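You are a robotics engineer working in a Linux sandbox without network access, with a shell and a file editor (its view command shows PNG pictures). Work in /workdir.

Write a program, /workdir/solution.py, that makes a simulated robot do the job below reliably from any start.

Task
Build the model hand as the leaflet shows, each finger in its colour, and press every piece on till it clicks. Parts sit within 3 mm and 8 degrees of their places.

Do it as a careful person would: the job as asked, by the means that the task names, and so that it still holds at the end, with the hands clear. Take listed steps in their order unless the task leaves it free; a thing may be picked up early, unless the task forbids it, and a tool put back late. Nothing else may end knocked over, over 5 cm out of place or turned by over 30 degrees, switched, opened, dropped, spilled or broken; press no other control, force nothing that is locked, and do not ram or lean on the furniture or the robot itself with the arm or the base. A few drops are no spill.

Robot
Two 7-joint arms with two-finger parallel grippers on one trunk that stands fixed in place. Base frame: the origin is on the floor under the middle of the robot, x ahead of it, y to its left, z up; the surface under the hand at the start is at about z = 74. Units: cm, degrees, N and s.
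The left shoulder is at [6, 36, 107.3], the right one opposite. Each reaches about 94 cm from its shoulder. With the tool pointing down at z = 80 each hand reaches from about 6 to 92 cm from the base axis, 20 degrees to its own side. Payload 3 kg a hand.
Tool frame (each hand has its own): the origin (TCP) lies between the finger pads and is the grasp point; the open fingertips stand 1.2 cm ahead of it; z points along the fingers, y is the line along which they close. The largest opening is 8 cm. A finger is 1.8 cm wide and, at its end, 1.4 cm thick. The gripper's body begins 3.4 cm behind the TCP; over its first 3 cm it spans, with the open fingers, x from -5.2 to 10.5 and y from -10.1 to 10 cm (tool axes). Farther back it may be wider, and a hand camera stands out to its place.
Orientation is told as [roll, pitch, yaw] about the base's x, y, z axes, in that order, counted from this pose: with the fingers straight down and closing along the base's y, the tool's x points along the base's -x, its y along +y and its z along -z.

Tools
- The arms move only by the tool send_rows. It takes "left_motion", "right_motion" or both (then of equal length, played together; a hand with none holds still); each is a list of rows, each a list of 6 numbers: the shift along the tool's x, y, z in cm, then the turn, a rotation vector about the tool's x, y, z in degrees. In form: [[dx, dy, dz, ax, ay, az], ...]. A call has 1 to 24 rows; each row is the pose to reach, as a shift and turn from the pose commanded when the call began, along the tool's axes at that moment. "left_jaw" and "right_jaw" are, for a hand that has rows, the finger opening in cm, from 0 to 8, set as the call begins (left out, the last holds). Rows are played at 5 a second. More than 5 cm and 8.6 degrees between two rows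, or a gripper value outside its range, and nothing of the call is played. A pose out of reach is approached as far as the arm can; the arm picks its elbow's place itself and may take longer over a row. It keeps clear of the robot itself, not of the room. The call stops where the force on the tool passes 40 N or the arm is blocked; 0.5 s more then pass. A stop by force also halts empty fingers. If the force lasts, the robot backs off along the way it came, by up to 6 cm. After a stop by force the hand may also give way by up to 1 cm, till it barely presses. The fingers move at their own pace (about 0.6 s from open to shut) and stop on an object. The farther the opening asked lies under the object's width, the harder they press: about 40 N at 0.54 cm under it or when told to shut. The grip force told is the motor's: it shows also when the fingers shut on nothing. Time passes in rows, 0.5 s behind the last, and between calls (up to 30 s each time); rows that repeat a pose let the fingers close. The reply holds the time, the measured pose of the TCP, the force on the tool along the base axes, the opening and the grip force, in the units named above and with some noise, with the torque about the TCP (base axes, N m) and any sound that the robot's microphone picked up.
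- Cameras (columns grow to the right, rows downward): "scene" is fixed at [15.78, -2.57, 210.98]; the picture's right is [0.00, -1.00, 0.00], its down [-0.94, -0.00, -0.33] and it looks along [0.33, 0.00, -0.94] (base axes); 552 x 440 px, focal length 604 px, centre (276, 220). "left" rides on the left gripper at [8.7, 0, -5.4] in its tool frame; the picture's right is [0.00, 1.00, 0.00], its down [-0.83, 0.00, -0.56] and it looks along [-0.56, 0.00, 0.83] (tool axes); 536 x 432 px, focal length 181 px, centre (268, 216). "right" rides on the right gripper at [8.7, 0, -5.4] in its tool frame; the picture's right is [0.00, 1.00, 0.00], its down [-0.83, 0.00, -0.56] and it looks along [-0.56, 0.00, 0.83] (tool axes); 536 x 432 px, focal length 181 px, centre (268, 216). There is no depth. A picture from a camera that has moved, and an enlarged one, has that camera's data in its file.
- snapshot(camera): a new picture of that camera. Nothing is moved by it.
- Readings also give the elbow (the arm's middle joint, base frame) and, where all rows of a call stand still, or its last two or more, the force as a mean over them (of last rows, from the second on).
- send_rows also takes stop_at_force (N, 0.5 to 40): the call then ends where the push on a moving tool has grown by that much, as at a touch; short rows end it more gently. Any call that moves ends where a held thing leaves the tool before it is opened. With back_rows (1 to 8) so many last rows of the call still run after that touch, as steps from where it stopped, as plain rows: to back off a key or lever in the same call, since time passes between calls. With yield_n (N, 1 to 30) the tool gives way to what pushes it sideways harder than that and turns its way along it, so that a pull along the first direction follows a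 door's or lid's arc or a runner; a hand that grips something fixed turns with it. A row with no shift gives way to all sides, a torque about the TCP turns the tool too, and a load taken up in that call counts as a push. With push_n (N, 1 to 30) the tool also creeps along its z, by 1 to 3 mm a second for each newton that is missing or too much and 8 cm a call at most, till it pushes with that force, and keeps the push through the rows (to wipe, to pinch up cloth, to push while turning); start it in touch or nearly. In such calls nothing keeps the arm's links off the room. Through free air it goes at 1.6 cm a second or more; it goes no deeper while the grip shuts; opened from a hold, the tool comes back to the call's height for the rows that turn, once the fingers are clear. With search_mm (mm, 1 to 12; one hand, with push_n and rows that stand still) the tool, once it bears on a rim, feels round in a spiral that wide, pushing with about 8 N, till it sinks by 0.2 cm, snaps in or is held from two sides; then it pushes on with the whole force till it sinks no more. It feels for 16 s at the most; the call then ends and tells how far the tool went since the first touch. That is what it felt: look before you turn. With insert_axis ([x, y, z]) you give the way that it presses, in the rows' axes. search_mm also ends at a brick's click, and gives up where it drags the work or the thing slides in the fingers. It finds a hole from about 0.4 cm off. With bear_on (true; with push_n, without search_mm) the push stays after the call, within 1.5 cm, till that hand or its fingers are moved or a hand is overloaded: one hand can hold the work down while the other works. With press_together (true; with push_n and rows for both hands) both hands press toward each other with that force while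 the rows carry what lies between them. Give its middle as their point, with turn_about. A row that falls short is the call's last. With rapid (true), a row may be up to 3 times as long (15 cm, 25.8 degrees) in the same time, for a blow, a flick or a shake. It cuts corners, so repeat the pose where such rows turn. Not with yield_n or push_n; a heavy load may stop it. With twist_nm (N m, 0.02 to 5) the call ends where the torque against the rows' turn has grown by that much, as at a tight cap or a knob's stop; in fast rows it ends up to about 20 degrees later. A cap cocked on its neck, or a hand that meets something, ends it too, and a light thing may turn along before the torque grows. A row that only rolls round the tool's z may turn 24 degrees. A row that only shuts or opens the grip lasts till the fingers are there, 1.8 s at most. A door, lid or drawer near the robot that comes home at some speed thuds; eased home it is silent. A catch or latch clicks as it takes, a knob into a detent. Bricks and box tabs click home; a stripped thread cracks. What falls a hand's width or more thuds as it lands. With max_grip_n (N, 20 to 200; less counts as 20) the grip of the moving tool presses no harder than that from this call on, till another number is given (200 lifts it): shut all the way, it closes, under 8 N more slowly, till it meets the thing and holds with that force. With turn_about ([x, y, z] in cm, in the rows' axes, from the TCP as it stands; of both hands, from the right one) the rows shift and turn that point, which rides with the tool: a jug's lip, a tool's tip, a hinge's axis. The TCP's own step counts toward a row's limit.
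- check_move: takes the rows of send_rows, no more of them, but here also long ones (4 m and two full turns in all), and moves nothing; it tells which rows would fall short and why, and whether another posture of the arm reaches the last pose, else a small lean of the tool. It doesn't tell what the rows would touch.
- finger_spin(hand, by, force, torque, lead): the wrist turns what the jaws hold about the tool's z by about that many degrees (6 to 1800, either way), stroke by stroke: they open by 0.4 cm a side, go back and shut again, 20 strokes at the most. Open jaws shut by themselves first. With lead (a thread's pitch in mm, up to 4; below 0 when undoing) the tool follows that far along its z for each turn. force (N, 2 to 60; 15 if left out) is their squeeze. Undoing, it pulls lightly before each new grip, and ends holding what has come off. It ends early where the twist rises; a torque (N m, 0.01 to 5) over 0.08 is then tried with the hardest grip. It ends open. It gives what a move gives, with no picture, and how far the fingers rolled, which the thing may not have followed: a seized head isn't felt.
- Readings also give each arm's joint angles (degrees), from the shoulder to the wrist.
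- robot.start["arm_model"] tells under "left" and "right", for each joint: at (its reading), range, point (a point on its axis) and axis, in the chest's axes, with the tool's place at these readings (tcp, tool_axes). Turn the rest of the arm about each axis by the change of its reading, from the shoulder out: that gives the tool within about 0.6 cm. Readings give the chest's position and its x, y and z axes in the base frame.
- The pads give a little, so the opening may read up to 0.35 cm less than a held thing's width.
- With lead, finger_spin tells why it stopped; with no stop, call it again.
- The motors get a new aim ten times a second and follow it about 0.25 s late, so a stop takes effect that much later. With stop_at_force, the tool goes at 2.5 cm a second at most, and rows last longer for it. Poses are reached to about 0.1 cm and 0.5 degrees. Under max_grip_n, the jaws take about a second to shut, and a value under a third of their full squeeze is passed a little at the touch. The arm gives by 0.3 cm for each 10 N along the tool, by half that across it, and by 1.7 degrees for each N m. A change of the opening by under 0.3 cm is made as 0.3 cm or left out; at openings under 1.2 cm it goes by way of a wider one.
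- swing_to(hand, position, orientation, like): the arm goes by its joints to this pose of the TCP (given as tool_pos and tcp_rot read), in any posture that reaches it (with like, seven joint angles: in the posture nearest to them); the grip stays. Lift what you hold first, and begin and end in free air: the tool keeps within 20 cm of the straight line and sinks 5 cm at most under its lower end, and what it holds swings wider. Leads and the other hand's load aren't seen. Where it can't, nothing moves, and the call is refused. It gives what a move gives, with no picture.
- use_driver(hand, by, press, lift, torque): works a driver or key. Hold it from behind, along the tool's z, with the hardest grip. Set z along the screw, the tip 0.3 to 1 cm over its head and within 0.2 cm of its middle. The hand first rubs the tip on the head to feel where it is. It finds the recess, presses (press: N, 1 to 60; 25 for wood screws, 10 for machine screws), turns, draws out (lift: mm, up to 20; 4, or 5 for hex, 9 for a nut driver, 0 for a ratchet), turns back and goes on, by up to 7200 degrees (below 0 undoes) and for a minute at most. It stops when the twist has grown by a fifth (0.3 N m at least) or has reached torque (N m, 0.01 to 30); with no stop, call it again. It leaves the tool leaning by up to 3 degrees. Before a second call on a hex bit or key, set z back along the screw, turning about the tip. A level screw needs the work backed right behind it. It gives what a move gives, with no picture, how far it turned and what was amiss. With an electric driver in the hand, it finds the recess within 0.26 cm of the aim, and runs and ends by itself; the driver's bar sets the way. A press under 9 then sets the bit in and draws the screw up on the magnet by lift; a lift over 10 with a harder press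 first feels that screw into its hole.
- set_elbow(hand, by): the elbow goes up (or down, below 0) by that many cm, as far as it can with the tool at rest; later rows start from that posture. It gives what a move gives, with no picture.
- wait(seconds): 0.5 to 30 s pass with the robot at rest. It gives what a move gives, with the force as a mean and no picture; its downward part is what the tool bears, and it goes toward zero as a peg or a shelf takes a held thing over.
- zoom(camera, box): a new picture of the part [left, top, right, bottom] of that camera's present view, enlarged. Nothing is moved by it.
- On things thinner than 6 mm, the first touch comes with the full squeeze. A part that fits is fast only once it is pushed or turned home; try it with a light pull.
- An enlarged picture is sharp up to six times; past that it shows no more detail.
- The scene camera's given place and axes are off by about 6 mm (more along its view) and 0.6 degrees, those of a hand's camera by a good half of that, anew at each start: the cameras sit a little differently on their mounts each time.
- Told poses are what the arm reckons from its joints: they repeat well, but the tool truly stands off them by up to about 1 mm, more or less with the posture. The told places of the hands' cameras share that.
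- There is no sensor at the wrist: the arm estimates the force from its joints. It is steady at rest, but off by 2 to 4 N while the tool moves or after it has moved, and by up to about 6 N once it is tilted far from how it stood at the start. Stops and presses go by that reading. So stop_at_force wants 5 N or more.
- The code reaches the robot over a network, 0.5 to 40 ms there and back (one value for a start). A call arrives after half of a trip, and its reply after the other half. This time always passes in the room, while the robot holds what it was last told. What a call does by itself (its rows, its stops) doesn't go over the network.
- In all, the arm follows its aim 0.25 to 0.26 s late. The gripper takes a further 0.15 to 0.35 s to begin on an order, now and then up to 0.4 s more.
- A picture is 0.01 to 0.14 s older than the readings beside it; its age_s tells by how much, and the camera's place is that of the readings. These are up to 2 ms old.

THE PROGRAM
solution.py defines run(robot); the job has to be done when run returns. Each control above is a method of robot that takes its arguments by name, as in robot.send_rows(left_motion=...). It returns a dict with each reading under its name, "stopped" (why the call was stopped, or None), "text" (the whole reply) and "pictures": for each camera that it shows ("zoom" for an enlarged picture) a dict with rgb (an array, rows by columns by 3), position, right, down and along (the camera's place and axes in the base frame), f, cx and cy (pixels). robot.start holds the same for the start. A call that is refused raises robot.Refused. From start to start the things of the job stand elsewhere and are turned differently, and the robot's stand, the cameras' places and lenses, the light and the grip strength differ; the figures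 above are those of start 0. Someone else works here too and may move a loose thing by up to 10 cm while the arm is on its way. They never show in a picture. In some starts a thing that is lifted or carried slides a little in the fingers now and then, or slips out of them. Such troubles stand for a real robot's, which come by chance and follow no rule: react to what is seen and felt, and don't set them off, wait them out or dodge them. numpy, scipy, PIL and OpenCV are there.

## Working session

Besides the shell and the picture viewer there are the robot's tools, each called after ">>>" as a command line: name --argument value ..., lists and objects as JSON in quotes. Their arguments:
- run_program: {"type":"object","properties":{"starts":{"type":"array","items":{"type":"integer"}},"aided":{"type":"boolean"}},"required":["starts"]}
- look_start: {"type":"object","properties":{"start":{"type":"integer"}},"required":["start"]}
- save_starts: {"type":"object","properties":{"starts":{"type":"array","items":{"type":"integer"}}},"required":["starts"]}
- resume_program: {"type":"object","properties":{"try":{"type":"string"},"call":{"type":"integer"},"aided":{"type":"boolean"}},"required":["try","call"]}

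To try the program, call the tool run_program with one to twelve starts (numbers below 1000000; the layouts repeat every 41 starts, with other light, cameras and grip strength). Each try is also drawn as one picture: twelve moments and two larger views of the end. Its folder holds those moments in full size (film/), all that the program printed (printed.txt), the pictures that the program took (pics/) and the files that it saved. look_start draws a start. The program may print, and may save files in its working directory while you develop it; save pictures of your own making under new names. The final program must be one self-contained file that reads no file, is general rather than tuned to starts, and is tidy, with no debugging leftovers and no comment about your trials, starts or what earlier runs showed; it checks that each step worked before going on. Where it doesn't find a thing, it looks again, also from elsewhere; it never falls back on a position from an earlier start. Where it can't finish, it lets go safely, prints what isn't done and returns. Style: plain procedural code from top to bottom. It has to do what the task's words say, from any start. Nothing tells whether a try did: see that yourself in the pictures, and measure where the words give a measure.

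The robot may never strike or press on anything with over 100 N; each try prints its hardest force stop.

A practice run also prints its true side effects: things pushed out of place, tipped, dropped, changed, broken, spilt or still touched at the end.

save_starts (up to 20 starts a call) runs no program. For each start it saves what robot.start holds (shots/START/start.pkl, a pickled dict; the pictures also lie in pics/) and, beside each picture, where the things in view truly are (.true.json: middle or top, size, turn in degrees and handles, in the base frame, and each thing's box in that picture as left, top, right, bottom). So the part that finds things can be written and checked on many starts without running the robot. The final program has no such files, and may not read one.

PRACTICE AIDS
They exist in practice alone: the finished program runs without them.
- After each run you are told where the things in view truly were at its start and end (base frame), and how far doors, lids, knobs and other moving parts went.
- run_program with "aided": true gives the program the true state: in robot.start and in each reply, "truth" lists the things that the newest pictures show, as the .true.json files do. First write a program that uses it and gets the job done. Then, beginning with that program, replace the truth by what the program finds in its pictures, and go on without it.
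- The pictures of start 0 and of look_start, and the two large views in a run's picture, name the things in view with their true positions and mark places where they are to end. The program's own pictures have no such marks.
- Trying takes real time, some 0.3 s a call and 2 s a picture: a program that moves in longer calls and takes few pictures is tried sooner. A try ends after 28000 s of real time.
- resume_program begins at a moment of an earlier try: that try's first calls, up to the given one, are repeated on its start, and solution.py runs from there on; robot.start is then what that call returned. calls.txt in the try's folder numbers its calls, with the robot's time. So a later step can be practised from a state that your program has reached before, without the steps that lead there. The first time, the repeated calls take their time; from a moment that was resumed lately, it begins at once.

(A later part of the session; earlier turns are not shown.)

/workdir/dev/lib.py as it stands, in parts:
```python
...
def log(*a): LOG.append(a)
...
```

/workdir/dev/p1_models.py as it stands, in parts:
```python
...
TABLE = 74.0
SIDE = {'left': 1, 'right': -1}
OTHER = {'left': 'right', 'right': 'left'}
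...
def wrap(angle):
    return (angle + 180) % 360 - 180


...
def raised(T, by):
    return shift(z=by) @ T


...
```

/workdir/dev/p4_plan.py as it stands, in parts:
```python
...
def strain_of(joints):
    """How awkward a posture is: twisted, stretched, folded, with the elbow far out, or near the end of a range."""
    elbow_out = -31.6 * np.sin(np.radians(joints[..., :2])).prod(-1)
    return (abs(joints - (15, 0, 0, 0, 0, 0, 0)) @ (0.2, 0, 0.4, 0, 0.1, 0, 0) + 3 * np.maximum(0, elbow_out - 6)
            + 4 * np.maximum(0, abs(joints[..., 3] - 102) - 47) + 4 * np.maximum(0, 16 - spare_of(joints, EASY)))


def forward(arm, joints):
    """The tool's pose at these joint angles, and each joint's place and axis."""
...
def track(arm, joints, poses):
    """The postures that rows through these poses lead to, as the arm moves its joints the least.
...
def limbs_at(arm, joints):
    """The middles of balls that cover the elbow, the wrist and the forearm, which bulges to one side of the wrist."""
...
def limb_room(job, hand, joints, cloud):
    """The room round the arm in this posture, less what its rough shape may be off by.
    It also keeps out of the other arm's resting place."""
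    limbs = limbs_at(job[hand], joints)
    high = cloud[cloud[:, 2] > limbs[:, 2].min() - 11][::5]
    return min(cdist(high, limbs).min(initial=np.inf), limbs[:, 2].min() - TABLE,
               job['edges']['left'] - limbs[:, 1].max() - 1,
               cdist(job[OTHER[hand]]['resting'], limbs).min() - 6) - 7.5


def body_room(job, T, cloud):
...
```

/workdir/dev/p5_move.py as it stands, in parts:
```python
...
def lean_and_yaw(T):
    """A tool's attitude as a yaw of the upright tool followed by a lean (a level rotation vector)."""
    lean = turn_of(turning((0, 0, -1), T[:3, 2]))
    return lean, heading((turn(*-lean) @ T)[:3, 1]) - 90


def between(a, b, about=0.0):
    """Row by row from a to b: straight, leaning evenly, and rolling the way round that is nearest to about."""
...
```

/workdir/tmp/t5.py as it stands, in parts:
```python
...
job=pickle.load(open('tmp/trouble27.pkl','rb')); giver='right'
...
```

```bash
cd /workdir; cat dev/debug.py | head -70; ls runs/0[2-6]*/*.txt | grep -v "calls\|printed" | wc -l;  ls runs/0[2-6]*/*.txt | grep -v "calls\|printed" | tail -3
```

```text
import os, pickle, time, traceback
np.set_printoptions(precision=2, suppress=True, linewidth=250)
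DBG = {'calls': 0, 'time': 0.0, 'kept': 0, 'truth': {}, 'troubles': 0, 't0': time.time()}
exec(OPTIONS)

def fmt(a):
    if isinstance(a, (float, np.floating)): return '%.2f' % a
    if isinstance(a, (list, tuple)): return '(' + ' '.join(map(fmt, a)) + ')'
    if isinstance(a, dict): return '{' + ' '.join(f'{k}:{fmt(v)}' for k, v in a.items()) + '}'
    return str(a).replace('\n', ' ')

def log(*a):
    with open('log.txt', 'a') as f: f.write('%d t%.0f r%.0f ' % (DBG['calls'], DBG['time'], time.time() - DBG['t0']) + ' '.join(map(fmt, a)) + '\n')

def extra(r): return [l for l in r['text'].split('\n') if not l.startswith(('left', 'right', 'time', 'chest'))]

def describe(T):
    yaw = heading(T[:3, 1]) - 90; f = apply(turn(z=yaw), (1, 0, 0))
    return int(round(wrap(yaw))), int(round(np.degrees(np.arctan2(T[:3, 2] @ f, -T[2, 2]))))

def tname(n):
    w = n.split(); return {'wrist': 'stand', 'printed': 'palm'}.get(w[0]) or (w[0], 'knuckle' if w[1] == 'knuckle' else 'tip' if w[2] == 'tip' else 'middle')

def show(job, only=None):
    out = []
    for n, T in job['things'].items():
        if only and n != only: continue
        c = apply(T, (0, 0, (PIECES[n][1] + (PEG if PIECES[n][2] else 0)) / 2) if n in PIECES else (-1.7, 0, 4.75) if n == 'palm' else (0, 0, 3.8))
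        t = DBG['truth'].get(n)
        out.append((n if isinstance(n, str) else n[0][0] + n[1][0], c, round(heading(T[:3, 2]) + 90 if n in PIECES else heading(T[:3, 0])), round(np.degrees(np.arccos(min(1, T[2, 2]))))) + (('err', c - t['centre'], t['yaw'], t['tilt']) if t else ()))
    return out

def keep(kind, views, *rest):
    DBG['kept'] += 1
    small = [{k: v[k] for k in ('tool', 'eye', 'axes', 'f', 'centre')} | {'rgb': cv2.imencode('.png', v['rgb'])[1], 'open': cv2.imencode('.png', v['open'].astype(np.uint8))[1],
             'table': (np.log(cv2.GaussianBlur(v['rgb'].astype(np.float32), (0, 0), 0.8)[9, 9] + 6) @ np.array([[1, 0], [-1, -1], [0, 1]]) - v['chroma'][9, 9]).astype(np.float32)} for v in views]
    pickle.dump((small, rest, dict(DBG['truth'])), open('k%03d_%s.pkl' % (DBG['calls'], kind), 'wb'))

class recorder:
    def __init__(self, robot):
        self.robot, self.start, self.Refused = robot, robot.start, robot.Refused
        if RESUME:
            import base64, zlib
            old = pickle.loads(zlib.decompress(base64.b64decode(RESUME)))[0]
            self.start = dict(robot.start, pictures={h: old[h]['first'] for h in SIDE})
    def __getattr__(self, name):
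        def go(**kw):
            try: r = getattr(self.robot, name)(**kw)
            except self.Refused as e: DBG['calls'] += 1; log('REFUSED', name, e); raise
            DBG['calls'] += 1; DBG['time'] = r.get('time', DBG['time'])
            for t in r.get('truth', []):
                try: DBG['truth'][tname(t['name'])] = t
                except Exception: pass
            return r
        return go

def checkpoint(job, steps):
    log('STEP', len(steps)); DBG['left'] = list(steps)
    pickle.dump(({k: v for k, v in job.items() if k != 'robot'}, list(steps), DBG['calls']), open('c%02d.pkl' % (17 - len(steps)), 'wb'))
    if 17 - len(steps) >= LAST: steps.clear()

def resumed(job):
    if not RESUME: return job
    import base64, zlib
    old, DBG['steps'], DBG['calls'] = pickle.loads(zlib.decompress(base64.b64decode(RESUME)))
    DBG['steps'] = [n for n in DBG['steps'] if n != 'last check'] + ['last check']
    old['robot'] = job['robot']; note(old, job['robot'].start); return old

def steps_left(job, steps):
    DBG['left'] = list(DBG.get('steps', steps)); return DBG.get('steps', steps)
147
runs/060_start794/log.txt
runs/060_start800/log.txt
runs/064_start800/log.txt
```

```bash
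cd /workdir; grep " send " runs/064_start800/log.txt | head -5; cat > tmp/dv.py <<'E'
exec(open('/workdir/dev/lib.py').read())
import re
rows=[]
for f in sorted(glob.glob('/workdir/runs/0[3-6]*/log.txt')):
    last={}
    for l in open(f):
        m=re.match(r'(\d+) t(\d+) r\d+ send (left|right) (\d+) (\{.*?\}) .* off \[(.*?)\] \S+ \[(.*?)\] (.*)',l)
        if ' swung ' in l: last={}; continue
        if not m: continue
        h=m[3]; q=np.array(m[7].split(),float); n=int(m[4])
        arm={'side':SIDE[h],'shoulder':np.array([6,36*SIDE[h],107.3])}
        if h in last and n>2 and abs(q-last[h]).max()>6:
            a,b=forward(arm,last[h])[0],forward(arm,q)[0]
            sh=wrap(lean_and_yaw(b)[1]-lean_and_yaw(a)[1]); best=None
            for roll in (sh,sh-np.copysign(360,sh)):
                P=between(a,b,roll)
                if abs(len(P)+1-n)>2: continue
                p=track(arm,last[h],P)
                if len(p)==len(P):
                    e=np.linalg.norm(forward(arm,p[-1])[1][3]-forward(arm,q)[1][3])
                    if best is None or e<best[0]: best=(e,p[-1])
            if best: rows.append((best[0],f.split('/')[-2],m[1],h,n,last[h].astype(int),q.astype(int),best[1].round().astype(int),m[8][:80]))
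        last[h]=q
e=np.array([r[0] for r in rows]); print(len(e),np.percentile(e,[50,90,99,99.9]))
for r in sorted(rows,key=lambda r:-r[0])[:30]: print('%.1f'%r[0],*r[1:])
E
timeout 300 python tmp/dv.py
```

```text
88 t142 r8 send right 17 {} [ 54.01 -34.04 106.94] off [0.07 0.3 ] 0.00 [  14  -12  -11  132   -3   60 -106] ()
90 t145 r12 send left 13 {} [ 50.93  30.03 104.72] off [0.03 0.2 ] 8.01 [  19  -21  -11  149   -9   38 -165] ()
95 t147 r18 send left 6 {} [ 67.78  28.97 102.75] off [0.06 0.41] 8.01 [  18    6  -12  132  -15    9 -160] ()
100 t150 r26 send left 15 {} [ 54.06  34.07 107.06] off [0.11 0.44] 8.01 [  13  -11  -10  131   -2   60 -106] ()
102 t154 r29 send right 13 {} [ 50.95 -30.02 104.7 ] off [0.03 0.24] 0.00 [  26  -22  -18  149  -14   39 -162] ()
17446 [0.1  0.33 0.69 1.6 ]
24.8 041_start133 699 right 24 [  51   19  -39  118   13   14 -175] [ 113   34 -102  146    4   62  -73] [ 73 -14 -61 143 -38  75 -37] ()
20.3 048_start541 504 left 17 [ 89  18 -60 107  16  79 -33] [ 133   27 -104  133   12   44   53] [ 99 -13 -64 131 -39  53  89] ()
13.8 041_start150 652 right 3 [ 61  10 -45 151 -73   5 -77] [ 80  46 -63 146 -67 -25 -65] [  48   27  -32  137 -116    0  -29] ()
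12.2 047_start523 226 left 16 [ -22   18   53  109  -68   36 -103] [ -53   21   97  118   22   81 -115] [ -43   -4   78  116   41   93 -130] ()
10.4 042_start292 62 right 3 [ -6  87  -6  25  25  57 -62] [ -7  73  -1  43  21  52 -63] [ -7  91  -9  10  27  66 -58] ()
4.7 037_start112 104 left 21 [  33   26   10   96   -4   78 -177] [101  21 -22 122 -61  78 -40] [ 74  20   7 121 -68  86 -37] ()
3.8 050_start650 628 left 17 [ 45  24 -33 121  22  32  84] [ 33  36 -21 112  99   2 100] [ 19  34  -6 111  98  -5  95] ()
3.8 047_start519 660 right 12 [ 35   8 -16 152   3  20 -91] [ 74  18 -65 150 -91  -5 -60] [ 60  12 -51 150 -93   1 -61] ()
3.8 050_start650 590 left 12 [ 47   8 -30 146 -10  17 -78] [  78   19  -68  142 -105    0  -43] [  67   13  -57  144 -103    6  -49] ()
3.0 052_start672 343 right 24 [  -9   13   23  154  138    6 -165] [ -34   13   39  135  -13   36 -156] [ -10   10   16  135   -4   35 -162] ()
2.1 042_start289 179 left 23 [  20    5   -5  140   37   34 -102] [ 90  19 -24 128 -87  58 -37] [ 78  18 -11 128 -89  62 -37] ()
1.8 042_start290 242 left 24 [ 50  -7 -22 139 -92  18  85] [-13  22  30 108  41  20  87] [-21  24  39 109  34  18  92] ()
1.8 048_start546 368 left 3 [  16   68   19   71  -85    1 -120] [  15   63   19   76 -109    0  -96] [  20   62   12   74 -109   -4  -90] ()
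1.7 049_start583 162 right 10 [  2  29   7 118 -23  77 -13] [-47  11  58 156  60   0 -87] [-35   9  47 155  68   3 -93] ()
1.7 048_start549 413 right 19 [ -24   28   17  107  -16   66 -192] [ 12  14  65 135 -74  93 -34] [  7  17  70 135 -76  96 -33] ()
1.7 048_start535 183 left 23 [  13    4    3  141   35   33 -100] [ 69  17  -1 128 -91  65 -37] [ 58  17  11 128 -93  68 -37] ()
1.7 047_start519 633 right 24 [ 34  -2 -14 131 -63  -5  41] [ 47  24 -34  94  63  46  78] [ 54  26 -43  94  68  49  77] ()
1.6 042_start298 197 left 15 [-16  30  17 114 -78  31 -72] [ -33   33   72  128   22   64 -123] [ -31   30   70  128   25   65 -125] ()
1.6 042_start304 486 right 4 [ 43   7 -39 137 -63  15 -90] [ 51  32 -50 130 -81  -3 -61] [ 47  30 -45 130 -85   0 -59] ()
1.6 042_start289 196 left 22 [ 55  14 -20 142 -51  -1  35] [-12  26  33 128  30  44  53] [-17  28  38 128  26  43  56] ()
1.5 052_start656 64 right 3 [ -44   53   34  111  -37    3 -198] [ -50   51   40  112  -44    8 -192] [ -47   49   38  113  -36    6 -198] ()
1.5 052_start660 338 right 8 [  -8   74   23   52  -16   35 -203] [ -26   39   26  120  -29    5 -187] [ -22   38   23  121  -19    4 -195] (stops so far: 1, the hardest at 40 N)
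1.5 049_start588 659 right 13 [  50   32  -38  130 -121    5  -15] [  71  -35  -40  127  -56   68 -108] [  75  -37  -42  127  -58   70 -107] ()
1.4 048_start539 137 left 9 [ 54  32 -31 138   7   1  47] [ 46  14 -41 134  15  36  37] [ 37  12 -32 134  11  35  40] ()
1.4 042_start293 441 right 13 [ 25  10  -8 150 -10  14 -76] [  61   15  -47  144 -118    9  -30] [  54   13  -40  145 -117   11  -33] ()
1.4 042_start293 180 left 7 [ 58  34 -33 138  25   2  32] [ 56  15 -50 135  20  36  18] [ 49  13 -43 135  16  35  21] ()
1.4 048_start540 243 left 24 [ 8 35 28 71 -2 96 37] [-28  36  67 104  16  93 -92] [-26  33  64 104  18  94 -94] ()
1.3 050_start637 158 left 16 [  58    7    5  144 -105   62  -30] [ -28   20   51  132  -15   15 -195] [ -23   18   47  132   -8   15 -200] ()
1.3 052_start660 717 right 3 [   9   37    9  122  -81   -5 -124] [  11   41    6  116  -98   -6 -107] [  15   41    2  115 -100   -8 -103] (stops so far: 1, the hardest at 40 N)
1.2 052_start683 173 left 24 [  36   47  -20  108  -21   -7 -138] [ 65  45 -52 124   6  46 -62] [ 63  43 -50 124   3  46 -60] ()
```

```bash
cd /workdir; cat > tmp/b838b.py <<'E'
exec(open('/workdir/dev/lib.py').read())
arm={'side':1,'shoulder':np.array([6,36,107.3])}
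q=np.array([-53.8, 21.5, 64.8, 141.8, -1.3, 23.1, -73.8])
T=forward(arm,q)[0]
for p in track(arm,q,[raised(T,-z) for z in (2,4,6,8,10,13)]):
    print(p.round(),limbs_at(arm,p)[:,1].max().round(1),strain_of(p).round())
E
python tmp/b838b.py; for f in runs/065_start838/pics/6[0-7]*.json; do echo $f $(cat $f); done | cut -c1-230; sed -n '520,576p' runs/065_start838/calls.txt | tr '\n' ';'
```

```text
[-49.  24.  59. 142.  -4.  20. -73.] 47.6 69.0
[-44.  26.  54. 141.  -7.  18. -72.] 47.8 47.0
[-40.  29.  49. 141.  -9.  15. -71.] 47.9 43.0
[-37.  31.  45. 140. -11.  13. -70.] 47.8 41.0
[-33.  34.  41. 139. -12.  11. -70.] 47.7 38.0
[-29.  38.  36. 138. -14.   7. -69.] 47.4 35.0
runs/065_start838/pics/612_zoom.json {"position": [81.61, 6.88, 93.91], "right": [-0.3441, -0.9389, -0.0007], "down": [-0.9389, 0.3441, -0.0117], "along": [0.0112, -0.0034, -0.9999], "f": 816.3, "cx": 72.2, "cy": 0.0, "age_s": 0.0
runs/065_start838/pics/617_zoom.json {"position": [80.61, 4.09, 91.01], "right": [-0.34, -0.9404, -0.0007], "down": [-0.9403, 0.34, -0.0125], "along": [0.012, -0.0036, -0.9999], "f": 687.4, "cx": 205.5, "cy": 0.0, "age_s": 0.05}
runs/065_start838/pics/642_zoom.json {"position": [56.93, 33.59, 86.62], "right": [0.9966, 0.083, 0.0025], "down": [0.0467, -0.5839, 0.8105], "along": [0.0688, -0.8075, -0.5857], "f": 664.1, "cx": 432.7, "cy": 358.8, "age_s": 0.03
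runs/065_start838/pics/647_zoom.json {"position": [51.95, 33.26, 83.64], "right": [0.9966, 0.0831, -0.0003], "down": [0.049, -0.5846, 0.8099], "along": [0.0672, -0.8071, -0.5866], "f": 589.2, "cx": 211.2, "cy": 246.9, "age_s": 0.0
runs/065_start838/pics/674_left.json {"position": [55.98, 12.03, 112.05], "right": [0.0024, -1.0, 0.0013], "down": [-0.9669, -0.0021, 0.2552], "along": [-0.2552, -0.002, -0.9669], "f": 181.4, "cx": 268.0, "cy": 216.0, "age_s": 0.0
runs/065_start838/pics/675_zoom.json {"position": [55.98, 12.03, 112.05], "right": [0.0024, -1.0, 0.0013], "down": [-0.9669, -0.0021, 0.2552], "along": [-0.2552, -0.002, -0.9669], "f": 454.4, "cx": 130.2, "cy": 276.1, "age_s": 0.0
runs/065_start838/pics/676_zoom.json {"position": [55.98, 12.03, 112.05], "right": [0.0024, -1.0, 0.0013], "down": [-0.9669, -0.002, 0.2552], "along": [-0.2552, -0.002, -0.9669], "f": 454.4, "cx": 370.7, "cy": 276.1, "age_s": 0.04
runs/065_start838/pics/679_left.json {"position": [80.17, 16.01, 111.86], "right": [-0.0047, -1.0, 0.003], "down": [-1.0, 0.0047, 0.0046], "along": [-0.0046, -0.003, -1.0], "f": 181.4, "cx": 268.0, "cy": 216.0, "age_s": 0.021}
520 744.0 s send_rows;521 745.7 s send_rows;522 746.4 s check_move;523 750.4 s send_rows;524 751.3 s send_rows;525 752.2 s send_rows;526 754.0 s send_rows;527 754.9 s send_rows;528 756.0 s send_rows;529 756.2 s check_move;530 757.9 s send_rows;531 759.4 s send_rows;532 759.4 s zoom;533 759.5 s check_move;534 760.6 s send_rows;535 760.6 s zoom;536 762.2 s send_rows;537 762.2 s check_move;538 763.1 s send_rows;539 764.0 s send_rows;540 765.0 s send_rows;541 766.7 s send_rows;542 767.8 s send_rows;543 768.8 s send_rows;544 769.0 s check_move;545 774.3 s send_rows;546 775.4 s send_rows;547 775.4 s zoom;548 777.0 s send_rows;549 777.0 s check_move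;550 779.3 s send_rows;551 780.2 s send_rows;552 780.2 s zoom;553 781.7 s send_rows;554 784.0 s send_rows;555 786.1 s send_rows;556 787.0 s send_rows;557 788.5 s send_rows;558 789.7 s send_rows;559 791.2 s check_move;560 792.1 s send_rows;561 796.2 s send_rows;562 796.3 s check_move;563 801.2 s send_rows;564 801.2 s zoom;565 801.3 s check_move;566 802.4 s send_rows;567 803.3 s send_rows;568 804.5 s send_rows;569 804.5 s zoom;570 807.1 s send_rows;571 809.3 s send_rows;572 811.1 s swing_to;573 813.0 s swing_to;574 814.8 s swing_to;575 817.5 s send_rows;576 819.2 s send_rows;
```

```bash
cd /workdir; for a in "041_start133 699" "048_start541 504" "047_start523 226" "050_start650 590" "047_start519 660" "052_start672 343"; do set -- $a; echo "== $a"; grep -n -B5 -A1 "^$2 t.* send" runs/$1/log.txt | cut -c1-190; done
```

```text
== 041_start133 699
855-697 t979 r1251 share (0.89)
856-697 t979 r1251 share (0.89)
857-697 t979 r1251 surveyed {near:27.00 left:63.25 right:-57.00} ((leaflet [87.  13.5 77.8] 0 0) (long board [68.52 23.53 77.8 ] 90 0) (short board [ 66.73 -23.42  77.8 ] 90 0) (rack [ 81.61
858-697 t979 r1251 plan (orange tip) 7.09 (right (54 -45) 3.06)
859-697 t979 r1251 route right roll -126 room 2 z 102 2 ok
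860:699 t989 r1258 send right 24 {} [ 43.07 -36.97  95.79] off [0.15 0.51] 7.99 [ 113   34 -102  146    4   62  -73] ()
861-700 t991 r1260 send right 5 {} [ 37.98 -39.77  94.68] off [0.05 0.54] 7.99 [110  41 -98 150   6  68 -59] ()
== 048_start541 504
639-500 t716 r1214 send right 9 {} [ 54.   -34.05 107.  ] off [0.05 0.22] 7.99 [   2  -11    0  132    0   60 -108] ()
640-500 t716 r1215 route left roll -147 room -0.30 z 125 1 [  37   49  -18   37   49  142 -135]
641-500 t716 r1215 route left roll 213 room 2 z 105 1 ok
642-502 t717 r1217 send left 3 {} [ 49.61  -3.96 104.56] off [0.09 0.22] 2.96 [  46   45  -23   62   40  126 -151] ()
643-503 t723 r1221 send left 24 {} [ 51.42   5.48 104.59] off [0.04 0.06] 2.96 [ 89  18 -60 107  16  79 -33] ()
644:504 t727 r1224 send left 17 {} [ 52.62  12.03 104.56] off [0.09 0.11] 2.96 [ 133   27 -104  133   12   44   53] ()
645-505 t729 r1226 send left 7 {} [52.5  11.93 84.59] off [0.09 0.11] 2.96 [ 90  32 -54 138  22  17  52] ()
== 047_start523 226
263-222 t330 r450 send left 2 {} [72.3   5.71 78.69] off [0.06 0.  ] 1.81 [  -4   55   34   96 -115   37  -66] ()
264-223 t331 r452 send left 3 {} [69.55  6.86 78.63] off [0.11 0.14] 1.81 [  -6   52   35  102 -118   38  -62] ()
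265-223 t331 r452 seat (orange knuckle) 28.66 (-156 45)
266-223 t331 r452 route left roll 21 room 2 z 111 1 ok
267-225 t334 r456 send left 10 {} [ 69.57   6.81 111.16] off [0.06 0.14] 1.81 [ -22   18   53  109  -68   36 -103] ()
268:226 t338 r462 send left 16 {} [ 36.28  -1.78 111.22] off [0.15 0.29] 1.81 [ -53   21   97  118   22   81 -115] ()
269-227 t339 r465 send left 5 {} [36.25 -1.67 96.08] off [0.02 0.28] 1.81 [ -32   30   73  128   15   63 -121] ()
== 050_start650 590
742-586 t798 r1262 plan (green tip) 17.31 (left (-164 -35) 3.06)
743-586 t798 r1263 route left roll 180 room -0.30 z 123 1 [ 55 -11 -36 104  -3  90 111]
744-586 t798 r1263 route left roll -180 room 2 z 88 1 ok
745-588 t800 r1264 send left 3 {} [53.87 20.07 88.11] off [0.06 0.14] 2.83 [ 44  30 -34 111  31  80  10] ()
746-589 t805 r1269 send left 24 {} [52.8  22.42 88.14] off [0.08 0.33] 2.83 [ 47   8 -30 146 -10  17 -78] ()
747:590 t808 r1271 send left 12 {} [52.21 23.71 88.1 ] off [0.06 0.52] 2.83 [  78   19  -68  142 -105    0  -43] ()
748-591 t809 r1271 send left 2 {} [52.16 23.63 84.61] off [0.07 0.42] 2.83 [  66   22  -53  138 -116    3  -29] ()
== 047_start519 660
807-656 t848 r1186 send right 3 {} [ 47.7  -19.96  80.67] off [0.11 0.1 ] 2.86 [ 37  35 -25 115  32  80   5] ()
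808-656 t848 r1187 plan (yellow tip) 19.72 (right (166 -24) 3.06)
809-656 t848 r1187 route right roll 180 room 2 z 83 1 ok
810-658 t850 r1189 send right 2 {} [ 47.67 -20.    83.06] off [0.12 0.1 ] 2.86 [ 38  32 -26 116  30  81   6] ()
811-659 t855 r1193 send right 24 {} [ 46.84 -22.5   84.23] off [0.12 0.37] 2.86 [ 35   8 -16 152   3  20 -91] ()
812:660 t858 r1196 send right 12 {} [ 46.36 -23.83  84.57] off [0.04 0.47] 2.86 [ 74  18 -65 150 -91  -5 -60] ()
813-661 t859 r1197 send right 1 {right_jaw:8.00} [ 46.35 -23.87  84.56] off [0.04 0.  ] 8.00 [ 74  18 -65 150 -91  -5 -60] ()
== 052_start672 343
415-341 t477 r781 seat (green knuckle) 31.94 (0 -70)
416-341 t477 r781 route right roll -40 room 0.70 z 124 1 ()
417-342 t477 r782 route right roll 320 room 0.70 z 124 1 ()
418-342 t477 r782 detour right 1.50
419-342 t477 r782 swing right 1.50 [44.65 -5.92 90.84] ([   5   10    0  135    0   35 -165] [  5  10   0 135   0  35  24] [ 17  10 -12 135   4  35  22])
420:343 t483 r791 send right 24 {} [ 56.93 -31.61  89.49] off [0.12 0.36] 1.78 [ -34   13   39  135  -13   36 -156] ()
421-344 t485 r794 swung [   5   10    0  135    0   35 -165] [   4   10    1  135    0   35 -165] ()
```

```bash
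cd /workdir; cat > tmp/wall.py <<'E'
exec(open('/workdir/dev/lib.py').read())
import re
rows=[]
arm={'side':1,'shoulder':np.array([6,36,107.3])}
for f in sorted(glob.glob('/workdir/runs/0[4-6]*/log.txt')):
    s=int(f.split('/')[-2].split('start')[1]); e=pickle.load(open(f'/workdir/scenes/{s%41}.pkl','rb'))['edges']['left']
    for l in open(f):
        m=re.match(r'(\d+) t(\d+) r\d+ send (left) (\d+) (\{.*?\}) .* off \[(.*?)\] \S+ \[(.*?)\] (.*)',l)
        if not m: continue
        q=np.array(m[7].split(),float); L=limbs_at(arm,q)
        rows.append((e-L[:,1].max()-8.5,L[:,1].argmax(),f.split('/')[-2],m[1],q.astype(int),'leant' in l or 'blocked' in l, e-L[[0,14,15],1].max()-8.5))
r=np.array([x[0] for x in rows]); print(len(r),len({x[2] for x in rows}),[(t,(r<t).sum(),len({x[2] for x in rows if x[0]<t})) for t in (-1,0,1,2,3)])
r=np.array([x[6] for x in rows]); print('elbow',[(t,(r<t).sum(),len({x[2] for x in rows if x[6]<t})) for t in (-1,0,1,2,3)])
seen=set()
for x in sorted(rows,key=lambda x:x[6]):
    if x[2] in seen: continue
    seen.add(x[2]); print('%.1f'%x[6],*x[1:6],'strain %.0f'%strain_of(x[4]))
    if len(seen)>24: break
print([x for x in rows if x[5]][:5])
E
python tmp/wall.py
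```

```text
20761 93 [(-1, np.int64(1), 1), (0, np.int64(7), 4), (1, np.int64(58), 14), (2, np.int64(181), 38), (3, np.int64(413), 58)]
elbow [(-1, np.int64(1), 1), (0, np.int64(6), 3), (1, np.int64(38), 10), (2, np.int64(129), 33), (3, np.int64(313), 53)]
-1.3 14 054_start664 222 [ 81 -32 -39 114 131 -28 -14] False strain 210
-0.8 14 050_start632 593 [-40  38  47 141  93  17  11] False strain 59
-0.6 14 049_start585 256 [ -40   31   35  145   24    6 -105] False strain 41
0.0 14 050_start633 101 [ -23   48   43  108  -50   64 -186] False strain 59
0.1 14 052_start660 144 [ -19   31   19  134   45   14 -116] False strain 19
0.4 14 041_start127 492 [  42  -14  -38  131   -9   61 -100] False strain 22
0.5 14 048_start533 151 [ -28   48   34  105  -41   60 -182] False strain 45
0.5 14 048_start547 69 [  26  -22  -18  149  -14   39 -162] False strain 11
0.5 14 050_start640 260 [  38  -14  -34  131   -9   60 -101] False strain 19
0.6 14 042_start307 626 [  44  -26  -37  152   15   53 -105] False strain 45
1.0 14 052_start656 153 [ -28   44   34  106  -39   61 -183] False strain 47
1.2 14 048_start541 484 [ 62 -20 -51 147  28  42  82] False strain 43
1.3 14 049_start593 86 [  22  -22  -14  149  -12   39 -164] False strain 8
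1.3 14 050_start637 787 [ 42 -19 -18 153  31  35 -82] False strain 38
1.4 14 047_start448 701 [ -23   36   44  143 -116   61  -26] False strain 41
1.5 14 042_start292 66 [  20  -22  -12  149  -11   38 -164] False strain 7
1.5 14 041_start138 220 [ -26   40   57  114   16   72 -125] False strain 53
1.5 14 048_start548 560 [ -30   44   74   91  -10  107 -118] False strain 135
1.5 14 042_start306 576 [  32  -13  -28  131   -7   60 -102] False strain 15
1.5 14 052_start695 69 [  21  -22  -13  149  -11   39 -164] False strain 8
1.5 14 049_start583 62 [  22  -21  -14  148  -11   39 -164] False strain 8
1.6 14 044_start448 230 [  31  -13  -27  132   -6   60 -103] False strain 15
1.6 14 049_start588 814 [  31  -13  -27  132   -7   60 -102] False strain 15
1.6 14 052_start672 446 [ 44 -23  -8 163  41  26 -82] False strain 121
1.7 14 047_start519 270 [ -20   32   33  118  -35   21 -140] False strain 24
[]
```

```bash
cd /workdir; cat > tmp/b838c.py <<'E'
exec(open('/workdir/dev/lib.py').read())
arm={'side':1,'shoulder':np.array([6,36,107.3])}
q=np.array([-53.8, 21.5, 64.8, 141.8, -1.3, 23.1, -73.8])
T=forward(arm,q)[0]
def swivel(q,T,s):
    _,P,A=forward(arm,q); J=np.c_[np.cross(A,T[:3,3]-P)/100,A]
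    n=np.linalg.svd(J.T)[2][-1]; n*=np.sign(n[2]); return track(arm,q+s*n,[T])[0]
for k in range(14):
    down=track(arm,q,[raised(T,-z) for z in (2,4,6,8,10,13)])[-1]
    print(q.round(),'room %.1f'%(53.25-8.5-limbs_at(arm,q)[:,1].max()),'z %.1f'%forward(arm,q)[1][3,2],strain_of(q).round(),'| pick',down.round(),'room %.1f'%(53.25-8.5-limbs_at(arm,down)[:,1].max()))
    for _ in range(3): q=swivel(q,T,-3)
E
python tmp/b838c.py; for f in runs/065_start838/pics/{699,70?,71?,72?,73?,74?,75?}*.json; do echo $f $(cat $f); done 2>/dev/null| cut -c1-150
```

```text
[-54.  22.  65. 142.  -1.  23. -74.] room -2.5 z 135.4 93.0 | pick [-29.  38.  36. 138. -14.   7. -69.] room -2.7
[-50.  19.  62. 142.   5.  23. -78.] room -1.2 z 135.9 77.0 | pick [-27.  37.  35. 138.  -8.   7. -74.] room -1.9
[-46.  17.  59. 142.  10.  24. -82.] room 0.2 z 136.3 58.0 | pick [-25.  37.  34. 138.  -3.   7. -78.] room -1.2
[-42.  15.  55. 141.  16.  24. -86.] room 1.4 z 136.6 38.0 | pick [-24.  36.  34. 138.   2.   7. -82.] room -0.5
[-36.  14.  50. 141.  20.  25. -89.] room 2.5 z 136.8 32.0 | pick [-22.  35.  33. 138.   8.   7. -86.] room 0.2
[-31.  12.  45. 141.  23.  25. -92.] room 3.5 z 136.9 29.0 | pick [-20.  35.  32. 138.  13.   7. -90.] room 1.0
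[-25.  11.  39. 141.  27.  26. -94.] room 4.4 z 137.0 26.0 | pick [-18.  34.  30. 137.  19.   8. -94.] room 1.9
[-19.  10.  33. 140.  29.  26. -95.] room 5.1 z 137.1 23.0 | pick [-15.  33.  29. 137.  25.   9. -99.] room 2.8
[-13.  10.  27. 140.  31.  27. -97.] room 5.8 z 137.2 20.0 | pick [ -12.   32.   26.  136.   31.    9. -104.] room 3.9
[ -7.   9.  21. 140.  33.  28. -98.] room 6.4 z 137.2 16.0 | pick [  -8.   32.   23.  136.   38.   11. -108.] room 5.1
[  -0.    9.   15.  140.   35.   28. -100.] room 7.0 z 137.2 13.0 | pick [  -3.   31.   20.  135.   44.   12. -113.] room 6.4
[   6.    9.    9.  140.   37.   29. -101.] room 7.5 z 137.2 9.0 | pick [   2.   30.   15.  134.   49.   14. -117.] room 7.8
[  12.    9.    3.  140.   38.   29. -102.] room 8.0 z 137.2 6.0 | pick [   7.   30.   10.  133.   54.   16. -120.] room 9.3
[  18.    9.   -3.  139.   40.   30. -103.] room 8.5 z 137.2 6.0 | pick [  13.   29.    5.  133.   59.   18. -123.] room 10.7
runs/065_start838/pics/699_zoom.json {"position": [56.86, 33.84, 86.59], "right": [0.9956, 0.0939, -0.0042], "down": [0.0585, -0.5835, 0.81], "along":
runs/065_start838/pics/702_zoom.json {"position": [51.83, 33.16, 83.64], "right": [0.9947, 0.1032, 0.0057], "down": [0.0559, -0.5827, 0.8107], "along"
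runs/065_start838/pics/719_zoom.json {"position": [41.67, 0.18, 111.06], "right": [-0.002, -1.0, 0.0008], "down": [-0.8098, 0.0011, -0.5866], "along":
runs/065_start838/pics/723_zoom.json {"position": [48.24, -26.81, 100.74], "right": [-0.992, -0.126, 0.0064], "down": [-0.0533, 0.4644, 0.884], "along
runs/065_start838/pics/738_zoom.json {"position": [69.6, -24.07, 93.0], "right": [0.0153, 0.9999, -0.0024], "down": [0.9844, -0.0147, 0.1751], "along"
runs/065_start838/pics/741_zoom.json {"position": [69.62, -21.09, 90.05], "right": [0.0151, 0.9999, -0.0017], "down": [0.9844, -0.0147, 0.1755], "alon
runs/065_start838/pics/753_zoom.json {"position": [56.22, 0.2, 96.5], "right": [-0.0011, -1.0, 0.0023], "down": [0.1785, 0.002, 0.984], "along": [-0.9
runs/065_start838/pics/758_zoom.json {"position": [43.46, 27.2, 101.72], "right": [0.9916, 0.1301, 0.0016], "down": [0.0598, -0.4666, 0.8824], "along"
```

```bash
cd /workdir; cat > tmp/dv2.py <<'E'
exec(open('/workdir/dev/lib.py').read())
import re
rows=[]
for f in sorted(glob.glob('/workdir/runs/0[3-6]*/log.txt')):
    last={}
    for l in open(f):
        m=re.match(r'(\d+) t(\d+) r\d+ send (left|right) (\d+) (\{.*?\}) .* off \[(.*?)\] \S+ \[(.*?)\] (.*)',l)
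        if ' swung ' in l: last={}; continue
        if not m: continue
        h=m[3]; q=np.array(m[7].split(),float); n=int(m[4])
        arm={'side':SIDE[h],'shoulder':np.array([6,36*SIDE[h],107.3])}
        if h in last and n>2 and abs(q-last[h]).max()>6 and max(abs(q[2]),abs(last[h][2]))>30:
            a,b=forward(arm,last[h])[0],forward(arm,q)[0]
            sh=wrap(lean_and_yaw(b)[1]-lean_and_yaw(a)[1]); best=None
            for roll in (sh,sh-np.copysign(360,sh)):
                P=between(a,b,roll)
                if abs(len(P)+1-n)>2: continue
                p=track(arm,last[h],P)
                if len(p)==len(P):
                    e=np.linalg.norm(forward(arm,p[-1])[1][3]-forward(arm,q)[1][3])
                    if best is None or e<best[0]: best=(e,p[-1])
            if best:
                out=lambda j:(SIDE[h]*limbs_at(arm,j)[[0,14,15],1]).max()
                rows.append((out(q)-out(best[1]),out(q),best[0],f.split('/')[-2],m[1],h,n,last[h].astype(int),q.astype(int),best[1].round().astype(int)))
        last[h]=q
pickle.dump(rows,open('/workdir/tmp/dv2.pkl','wb'))
for r in sorted(rows,key=lambda r:-r[0])[:10]: print('%.1f %.1f %.1f'%r[:3],*r[3:])
print('big q3, small q2 (real)')
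R=[r for r in rows if abs(r[9][2])>48 and abs(r[9][1])<19]
for r in sorted(R,key=lambda r:-abs(r[9][2]))[:32]: print('%.1f %.1f %.1f'%r[:3],*r[3:])
E
timeout 400 python tmp/dv2.py
```

```text
8.9 42.0 12.2 047_start523 226 left 16 [ -22   18   53  109  -68   36 -103] [ -53   21   97  118   22   81 -115] [ -43   -4   78  116   41   93 -130]
2.9 43.1 3.0 052_start672 343 right 24 [  -9   13   23  154  138    6 -165] [ -34   13   39  135  -13   36 -156] [ -10   10   16  135   -4   35 -162]
1.7 42.7 1.7 049_start583 162 right 10 [  2  29   7 118 -23  77 -13] [-47  11  58 156  60   0 -87] [-35   9  47 155  68   3 -93]
1.6 28.9 1.7 047_start519 633 right 24 [ 34  -2 -14 131 -63  -5  41] [ 47  24 -34  94  63  46  78] [ 54  26 -43  94  68  49  77]
1.2 44.3 1.2 038_start236 1150 left 8 [-35  31  44 147  -7   8 -79] [-41  14  45 134 -17  37 -67] [-34  12  38 134 -13  36 -70]
1.2 41.3 1.3 050_start637 158 left 16 [  58    7    5  144 -105   62  -30] [ -28   20   51  132  -15   15 -195] [ -23   18   47  132   -8   15 -200]
1.1 42.7 1.6 042_start298 197 left 15 [-16  30  17 114 -78  31 -72] [ -33   33   72  128   22   64 -123] [ -31   30   70  128   25   65 -125]
1.1 57.7 1.5 052_start656 64 right 3 [ -44   53   34  111  -37    3 -198] [ -50   51   40  112  -44    8 -192] [ -47   49   38  113  -36    6 -198]
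0.9 46.2 1.1 049_start606 218 left 18 [ -24    6   28  148  -46    3 -136] [ -36   32   55  121   28   82 -134] [ -34   30   52  121   30   83 -135]
0.9 47.4 1.0 038_start236 870 right 22 [ 30  68 -39  57  38 111  -3] [ 57 -18 -51 131 -16  62 -95] [ 53 -17 -47 131 -14  62 -96]
big q3, small q2 (real)
0.3 43.7 0.3 048_start537 882 right 7 [   7   36   11  124  -78   -4 -128] [ -60   17   87  135  -27   23 -174] [ -60   16   87  135  -26   23 -175]
0.2 43.7 0.2 052_start660 721 right 7 [   7   36   11  123  -79   -4 -126] [ -60   17   87  135  -27   23 -174] [ -60   17   87  135  -26   23 -175]
0.2 32.5 0.5 048_start534 178 right 20 [ -14   57   63   74  -52   97 -187] [ -24    8   85  148 -108   64  -35] [ -23    7   84  148 -108   63  -35]
0.0 32.6 0.0 042_start288 179 right 20 [ -19   53   65   83  -50   94 -185] [ -20   10   81  148 -109   66  -35] [ -20   10   81  148 -109   66  -35]
0.2 34.7 0.2 041_start130 524 right 7 [ 72  44 -47 126 113  43  59] [102   3 -78 134  57  26  97] [103   3 -79 134  57  26  97]
8.9 42.0 12.2 047_start523 226 left 16 [ -22   18   53  109  -68   36 -103] [ -53   21   97  118   22   81 -115] [ -43   -4   78  116   41   93 -130]
-0.2 32.3 0.4 042_start299 471 right 3 [  -7   22   67  143 -111   78  -35] [ -16    9   75  143 -103   66  -38] [ -17   10   76  143 -103   67  -38]
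0.0 37.0 0.0 041_start150 167 left 24 [ 54  11  12 135 -94  66 -37] [  74    6  -75  136   38   43 -103] [  74    6  -75  136   38   43 -103]
0.2 32.2 0.5 042_start299 459 right 18 [ -24   21   43  116  -18   70 -179] [ -18    7   77  142 -101   64  -40] [ -16    6   75  142 -101   63  -40]
-0.1 47.0 0.1 038_start228 381 left 3 [ -58   18   72  111  -32   43 -150] [ -66   17   74  112  -29   42 -156] [ -66   17   74  112  -29   42 -156]
-0.1 28.3 0.8 047_start495 647 left 16 [ -17   24   21  105   -4   72 -165] [  5  13  72 134 -72  95 -36] [  3  15  74 134 -73  96 -36]
0.0 37.1 0.0 042_start307 347 right 3 [ 17  11  -7 155  37  -7 -22] [ 78   4 -73 158  13   1  -3] [ 78   4 -73 158  13   1  -3]
-0.0 35.3 0.0 038_start223 155 left 5 [-19  26  41 140 -42  26  85] [-45  -1  73 142   1  38  55] [-44  -1  72 142   1  38  55]
-0.1 45.9 0.1 038_start228 380 left 8 [ -31   41   38  112  -72   23 -120] [ -58   18   72  111  -32   43 -150] [ -58   18   72  111  -32   43 -150]
0.1 37.5 0.1 041_start130 547 right 18 [ 78  10 -60 124  41  76 -27] [ 81   1 -68 132  45  56  62] [ 84   1 -71 132  45  56  62]
-0.1 31.8 0.2 042_start288 191 right 3 [   0   28   62  147 -120   84  -29] [  -8   17   70  148 -113   75  -32] [  -9   17   71  148 -113   75  -32]
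-0.1 29.1 0.3 044_start439 139 left 6 [  3 -12  61 153 -73  51 -12] [  3  -5  73 151 -73  71 -32] [  5  -4  71 151 -73  71 -32]
-0.1 31.9 0.3 048_start534 190 right 3 [  -1   28   62  147 -120   84  -29] [  -8   18   70  148 -114   75  -32] [  -9   18   71  148 -114   75  -32]
0.1 38.0 0.1 050_start639 292 right 24 [ 56  36 -40  97  35 127   8] [ 76   1 -66 133  48  52  67] [ 81   1 -71 133  48  52  67]
-0.3 27.3 1.7 048_start549 413 right 19 [ -24   28   17  107  -16   66 -192] [ 12  14  65 135 -74  93 -34] [  7  17  70 135 -76  96 -33]
-0.1 36.9 0.2 050_start632 598 left 24 [-46 -29  49 152  79  66  58] [-41   3  68 128  29  59 -22] [-43   3  70 128  29  59 -22]
0.2 43.4 0.2 050_start649 516 right 7 [  -4   37   10  121  -71   -2 -128] [ -55   13   70  131  -22   22 -172] [ -55   13   70  131  -21   22 -173]
-0.1 40.8 0.1 050_start649 578 right 7 [  -9   37   16  120  -85    4 -109] [ -55    7   70  134  -17   21 -167] [ -55    7   70  134  -17   21 -167]
0.6 31.9 0.7 041_start130 525 right 24 [102   3 -78 134  57  26  97] [ 90   8 -66 124  39  65 -10] [ 93   9 -69 124  40  66 -11]
-0.0 27.6 0.2 047_start495 659 left 3 [ 15  24  63 134 -79 101 -28] [  9  15  68 134 -74  96 -34] [  8  15  69 134 -74  96 -34]
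-0.1 30.2 0.2 048_start542 218 right 24 [-35  11  55 140 -29  15  21] [  0   2  65 149 -88  61 -11] [ -4   2  69 149 -88  61 -11]
0.1 30.0 0.2 038_start228 374 left 3 [   9   28   60  136 -107   84  -36] [ -1  15  69 136 -99  76 -42] [  0  15  68 136 -99  76 -42]
-0.1 27.5 0.2 044_start439 140 left 3 [  3  -5  73 151 -73  71 -32] [  9  18  67 149 -86  89 -23] [  8  18  68 149 -86  89 -23]
0.2 31.1 0.2 047_start523 356 right 7 [ 59  46 -48 128 -35  22 -56] [ 76  14 -66 130 -45  46 -65] [ 77  14 -67 130 -45  46 -65]
-0.1 38.4 0.1 038_start223 94 left 5 [ -34   21   59  121  -29   70 -195] [ -41    6   65  114  -16   82 -206] [ -42    6   66  114  -16   82 -206]
-0.1 30.7 0.1 042_start290 412 right 7 [ 64  48 -53 126 -50   8 -56] [ 78  14 -66 130 -54  33 -73] [ 78  14 -66 130 -54  33 -73]
-0.1 39.5 0.1 050_start633 91 left 4 [ -35   21   59  121  -30   70 -194] [ -41    9   65  116  -19   79 -204] [ -41    9   66  116  -19   79 -204]
```

```bash
cd /workdir; python - <<'E'
p='dev/p4_plan.py'; s=open(p).read()
old='''    limbs = limbs_at(job[hand], joints)
    high = cloud[cloud[:, 2] > limbs[:, 2].min() - 11][::5]
    return min(cdist(high, limbs).min(initial=np.inf), limbs[:, 2].min() - TABLE,
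               job['edges']['left'] - limbs[:, 1].max() - 1,
               cdist(job[OTHER[hand]]['resting'], limbs).min() - 6) - 7.5
'''
new='''    limbs = limbs_at(job[hand], joints)
    high = cloud[cloud[:, 2] > limbs[:, 2].min() - 11][::5]
    # The robot places the elbow itself: the more the upper arm is twisted, the more room that gets to the wall.
    leftmost = max(limbs[:, 1].max(), limbs[0, 1] + abs(joints[2]) / 7)
    return min(cdist(high, limbs).min(initial=np.inf), limbs[:, 2].min() - TABLE,
               job['edges']['left'] - leftmost - 1, cdist(job[OTHER[hand]]['resting'], limbs).min() - 6) - 7.5
'''
assert old in s; open(p,'w').write(s.replace(old,new))
E
cat tmp/all.sh; cat tmp/fake.py | tail -40
```

```text
#!/bin/bash
# all.sh out L... : the stand-in on these layouts, two at a time
export OMP_NUM_THREADS=1 OPENBLAS_NUM_THREADS=1
out=$1; shift; rm -rf /workdir/tmp/snap; mkdir -p /workdir/tmp/snap; cp /workdir/dev/p[0-9]_*.py /workdir/tmp/snap/
printf '%s\n' "$@" | SRC=/workdir/tmp/snap xargs -P 2 -n 1 python /workdir/tmp/fake.py > /workdir/tmp/$out 2>&1
sort -n -o /workdir/tmp/$out /workdir/tmp/$out
        fr=[f.name for f in traceback.extract_stack()[-7:-2]]
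        if len(poses)>1 or apart(T0,poses[0])[0]>0.01 or h+'_jaw' in kw and kw[h+'_jaw']: s.hit(h,qs,'/'.join(fr[-3:]),touch=bool(push_n or stop_at_force and (held or stop_at_force==7)))
        if qs: s.q[h]=qs[-1]
        if held: s.things[held[0]]=s.tool(h)@held[1]
        if push_n==10 and len(W.job['built'])==0: s.things['palm']=shift(*(s.tool(h)-T0)[:2,3])@s.things['palm']
        return s.reply(text)
    def swing_to(s,hand,position,orientation,like):
        s.hit(hand,np.linspace(s.q[hand],like,16),'swing'); s.q[hand]=np.array(like)
        if s.held[hand]: s.things[s.held[hand][0]]=s.tool(hand)@s.held[hand][1]
        return s.reply()
def survey(job):
    stations=STATIONS[job['surveys']%len(STATIONS)]; job['surveys']+=1
    for hand,side in SIDE.items():
        rest(job,OTHER[hand])
        for x,y,slant in stations: travel(job,hand,camera_at((x,side*y,112),180,slant)); jaws(job,hand,8)
    job['edges']=W.edges; job['things']=dict(W.things); note_stand(job,W.things['stand'])
def look(job,hand,*a): return {'eye':apply(job[hand]['tool'],MOUNT[:3,3])}
def true_leans(job): return ''
_leans=finger_leans
def finger_leans(job):
    global fit
    old=fit; fit=lambda T,*a:(1,T)
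    try: found=_leans(job)
    finally: fit=old
    job['checks']=job.get('checks',0)+1
    return {c:v+(0.15,0.15)*np.array(job['checks']==1) for c,v in found.items()}
def inspect(job,name,hand,T):
    close_views(job,hand,T,middle(name,job['things'][name]),6 if name in PIECES else 11); job['things'][name]=W.things[name]
def sight_peg(job,*a): note_stand(job,W.things['stand']); return 1
def measure_grip(job,hand,*a): job[hand]['grip']=W.held[hand][1]
_print=print
if __name__=='__main__':
  for L in map(int,sys.argv[1:]):
    W=World(L); OUT.clear(); t0=time.time()
    import io,contextlib
    try:
        with contextlib.redirect_stdout(sys.stdout if VERB else io.StringIO()): run(W)
    except SystemExit: OUT.append('GAVE UP')
    except Exception: OUT.append('CRASH '+traceback.format_exc()[-600:])
    print(L,'built',len(W.job['built']),'%.0fs'%(time.time()-t0),'|',' | '.join(OUT+W.ev),flush=True)
```

```bash
cd /workdir; time timeout 560 bash tmp/all.sh A.txt 18 2 4 5 9 14 15 16 19 22; cut -c1-420 tmp/A.txt
```

```text
2 built 15 64s | stand:site[ 48. -10.] | palm:handover | rk:cX | rt:sw,aside(rt),cX | ok:cX | yk:sw,c6:48/58 | gk:aside(gk),sw,c4:48/59 | bk:c4:21/32 | om:cost343,aside(om),c6:48/58 | ym:c4:43/54 | gm:c4:10/21 | bm:c6:25/35 | ot:c4:39/50 | yt:c4:41/52 | gt:SEAT137,c6:16/27 | bt:c6:36/46 | last check:sw,sw
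4 built 15 98s | stand:site[48.  6.] | palm:handover | rk:sw,aside(rk),sw,cX,swL | rt:aside(rt),sw,cX,swL | ok:c4:17/28 | yk:c4:55/65 | gk:cost730,c9:14/24 | bk:cost513,aside(bk),c4:42/52 | om:cX,swL | ym:cost331,aside(ym),c4:17/28 | gm:c4:48/59 | bm:c4:20/30 | ot:aside(ot),c9:14/24 | yt:sw,c4:10/22 | gt:aside(gt),c4:43/54 | bt:c6:50/60
5 built 15 81s | stand:site[48.  0.] | palm:drag,handover,sw | rk:cX | rt:sw,aside(rt),sw,cX,swL | ok:c4:45/55 | yk:c4:13/23 | gk:c9:36/46 | bk:cost357,aside(bk),c4:45/55 | om:cX,swL | ym:c4:15/25 | gm:c4:33/45 | bm:aside(bm),c4:11/21 | ot:aside(ot),c4:11/22 | yt:c4:14/25 | gt:aside(gt),c4:11/21 | bt:cost344,aside(bt),c4:43/54 | last check:sw
9 built 15 92s | stand:site[ 48. -10.] | palm:drag,handover | rk:sw,aside(rk),sw,cX,swL | rt:sw,c4:22/32 | ok:SEAT124,c4:31/42 | yk:c4:13/23 | gk:cost795,aside(gk),HIT finger -0.1 gk put_down/let_go/jaws,c4:44/55 | bk:c6:22/32 | om:aside(om),c4:45/56 | ym:c4:9/19 | gm:SEAT477,aside(gm),c6:43/53 | bm:sw,aside(bm),c4:11/22 | ot:c4:40/51 | yt:c4:11/22 | gt:cX | bt:aside(bt),c4:16/27
14 built 15 95s | stand:site[ 50. -10.],aside(om),aside(gm) | palm:handover | rk:cX | rt:c6:13/22 | ok:c4:34/45 | yk:sw,c6:43/53 | gk:aside(gk),c4:45/55 | bk:sw,cost853,aside(bk),c4:45/54 | om:c4:44/55 | ym:cX,sw | gm:sw,c4:48/59 | bm:c6:31/40 | ot:aside(ot),cX | yt:aside(yt),sw,c4:11/23 | gt:c4:11/22 | bt:aside(bt),c4:15/26
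15 built 15 77s | stand:site[48.  2.] | palm:cost344,handover,sw | rk:cX | rt:aside(rt),cX,swL | ok:cX | yk:c6:46/55 | gk:c6:45/54 | bk:TROUBLE[the right hand didn't get there: out of reach],c4:17/29 | om:c4:22/33 | ym:cX | gm:SEAT112,c4:14/25 | bm:c4:52/61 | ot:aside(ot),c4:45/56 | yt:c4:12/24 | gt:c4:34/46 | bt:sw,aside(bt),c4:11/21
16 built 15 126s | stand:sw,site[43. -6.],aside(gm) | palm:drag,handover | rk:cX | rt:aside(rt),cX,swL | ok:aside(ok),c4:41/51 | yk:c6:10/19 | gk:sw,c9:16/25 | bk:c6:43/53 | om:cX | ym:sw,c6:17/27 | gm:c4:14/25 | bm:c6:22/32 | ot:cX | yt:cost365,aside(yt),cX | gt:cost346,aside(gt),c9:13/23 | bt:cX | last check:sw
18 built 15 78s | stand:site[48.  0.] | rk:sw,sw,sw,cX,swL | rt:aside(rt),cX,swL | ok:sw,c4:40/51 | yk:sw,c4:9/21 | gk:sw,c4:53/64 | bk:c6:48/58 | om:aside(om),cX | ym:sw,aside(ym),c4:15/26 | gm:c4:8/19 | bm:aside(bm),c4:14/25 | ot:aside(ot),sw,cX,swL | yt:sw,c4:26/36 | gt:c6:47/58 | bt:aside(bt),c4:11/21
19 built 15 92s | stand:site[45. -4.],cost396,aside(rt) | palm:drag,handover | rk:sw,cX | rt:cX | ok:aside(ok),sw,c4:42/52 | yk:c6:38/47 | gk:c4:43/54 | bk:c4:47/58 | om:aside(om),cX | ym:c4:35/46 | gm:c6:19/29 | bm:c4:23/34 | ot:SEAT104,cX | yt:c4:20/31 | gt:aside(gt),c4:11/22 | bt:aside(bt),c4:11/22 | last check:sw
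22 built 15 76s | stand:site[48. -4.] | rk:aside(rk),sw,cX | rt:aside(rt),cX | ok:cX,swL | yk:c9:24/33 | gk:aside(gk),c6:44/54 | bk:c4:51/62 | om:c9:39/49 | ym:sw,aside(ym),c6:44/53 | gm:c6:35/45 | bm:c4:13/23 | ot:aside(ot),cX | yt:sw,c4:47/58 | gt:aside(gt),c4:16/27 | bt:aside(bt),c4:43/54 | last check:sw
real	7m45.596s
user	14m40.893s
sys	0m1.276s
```

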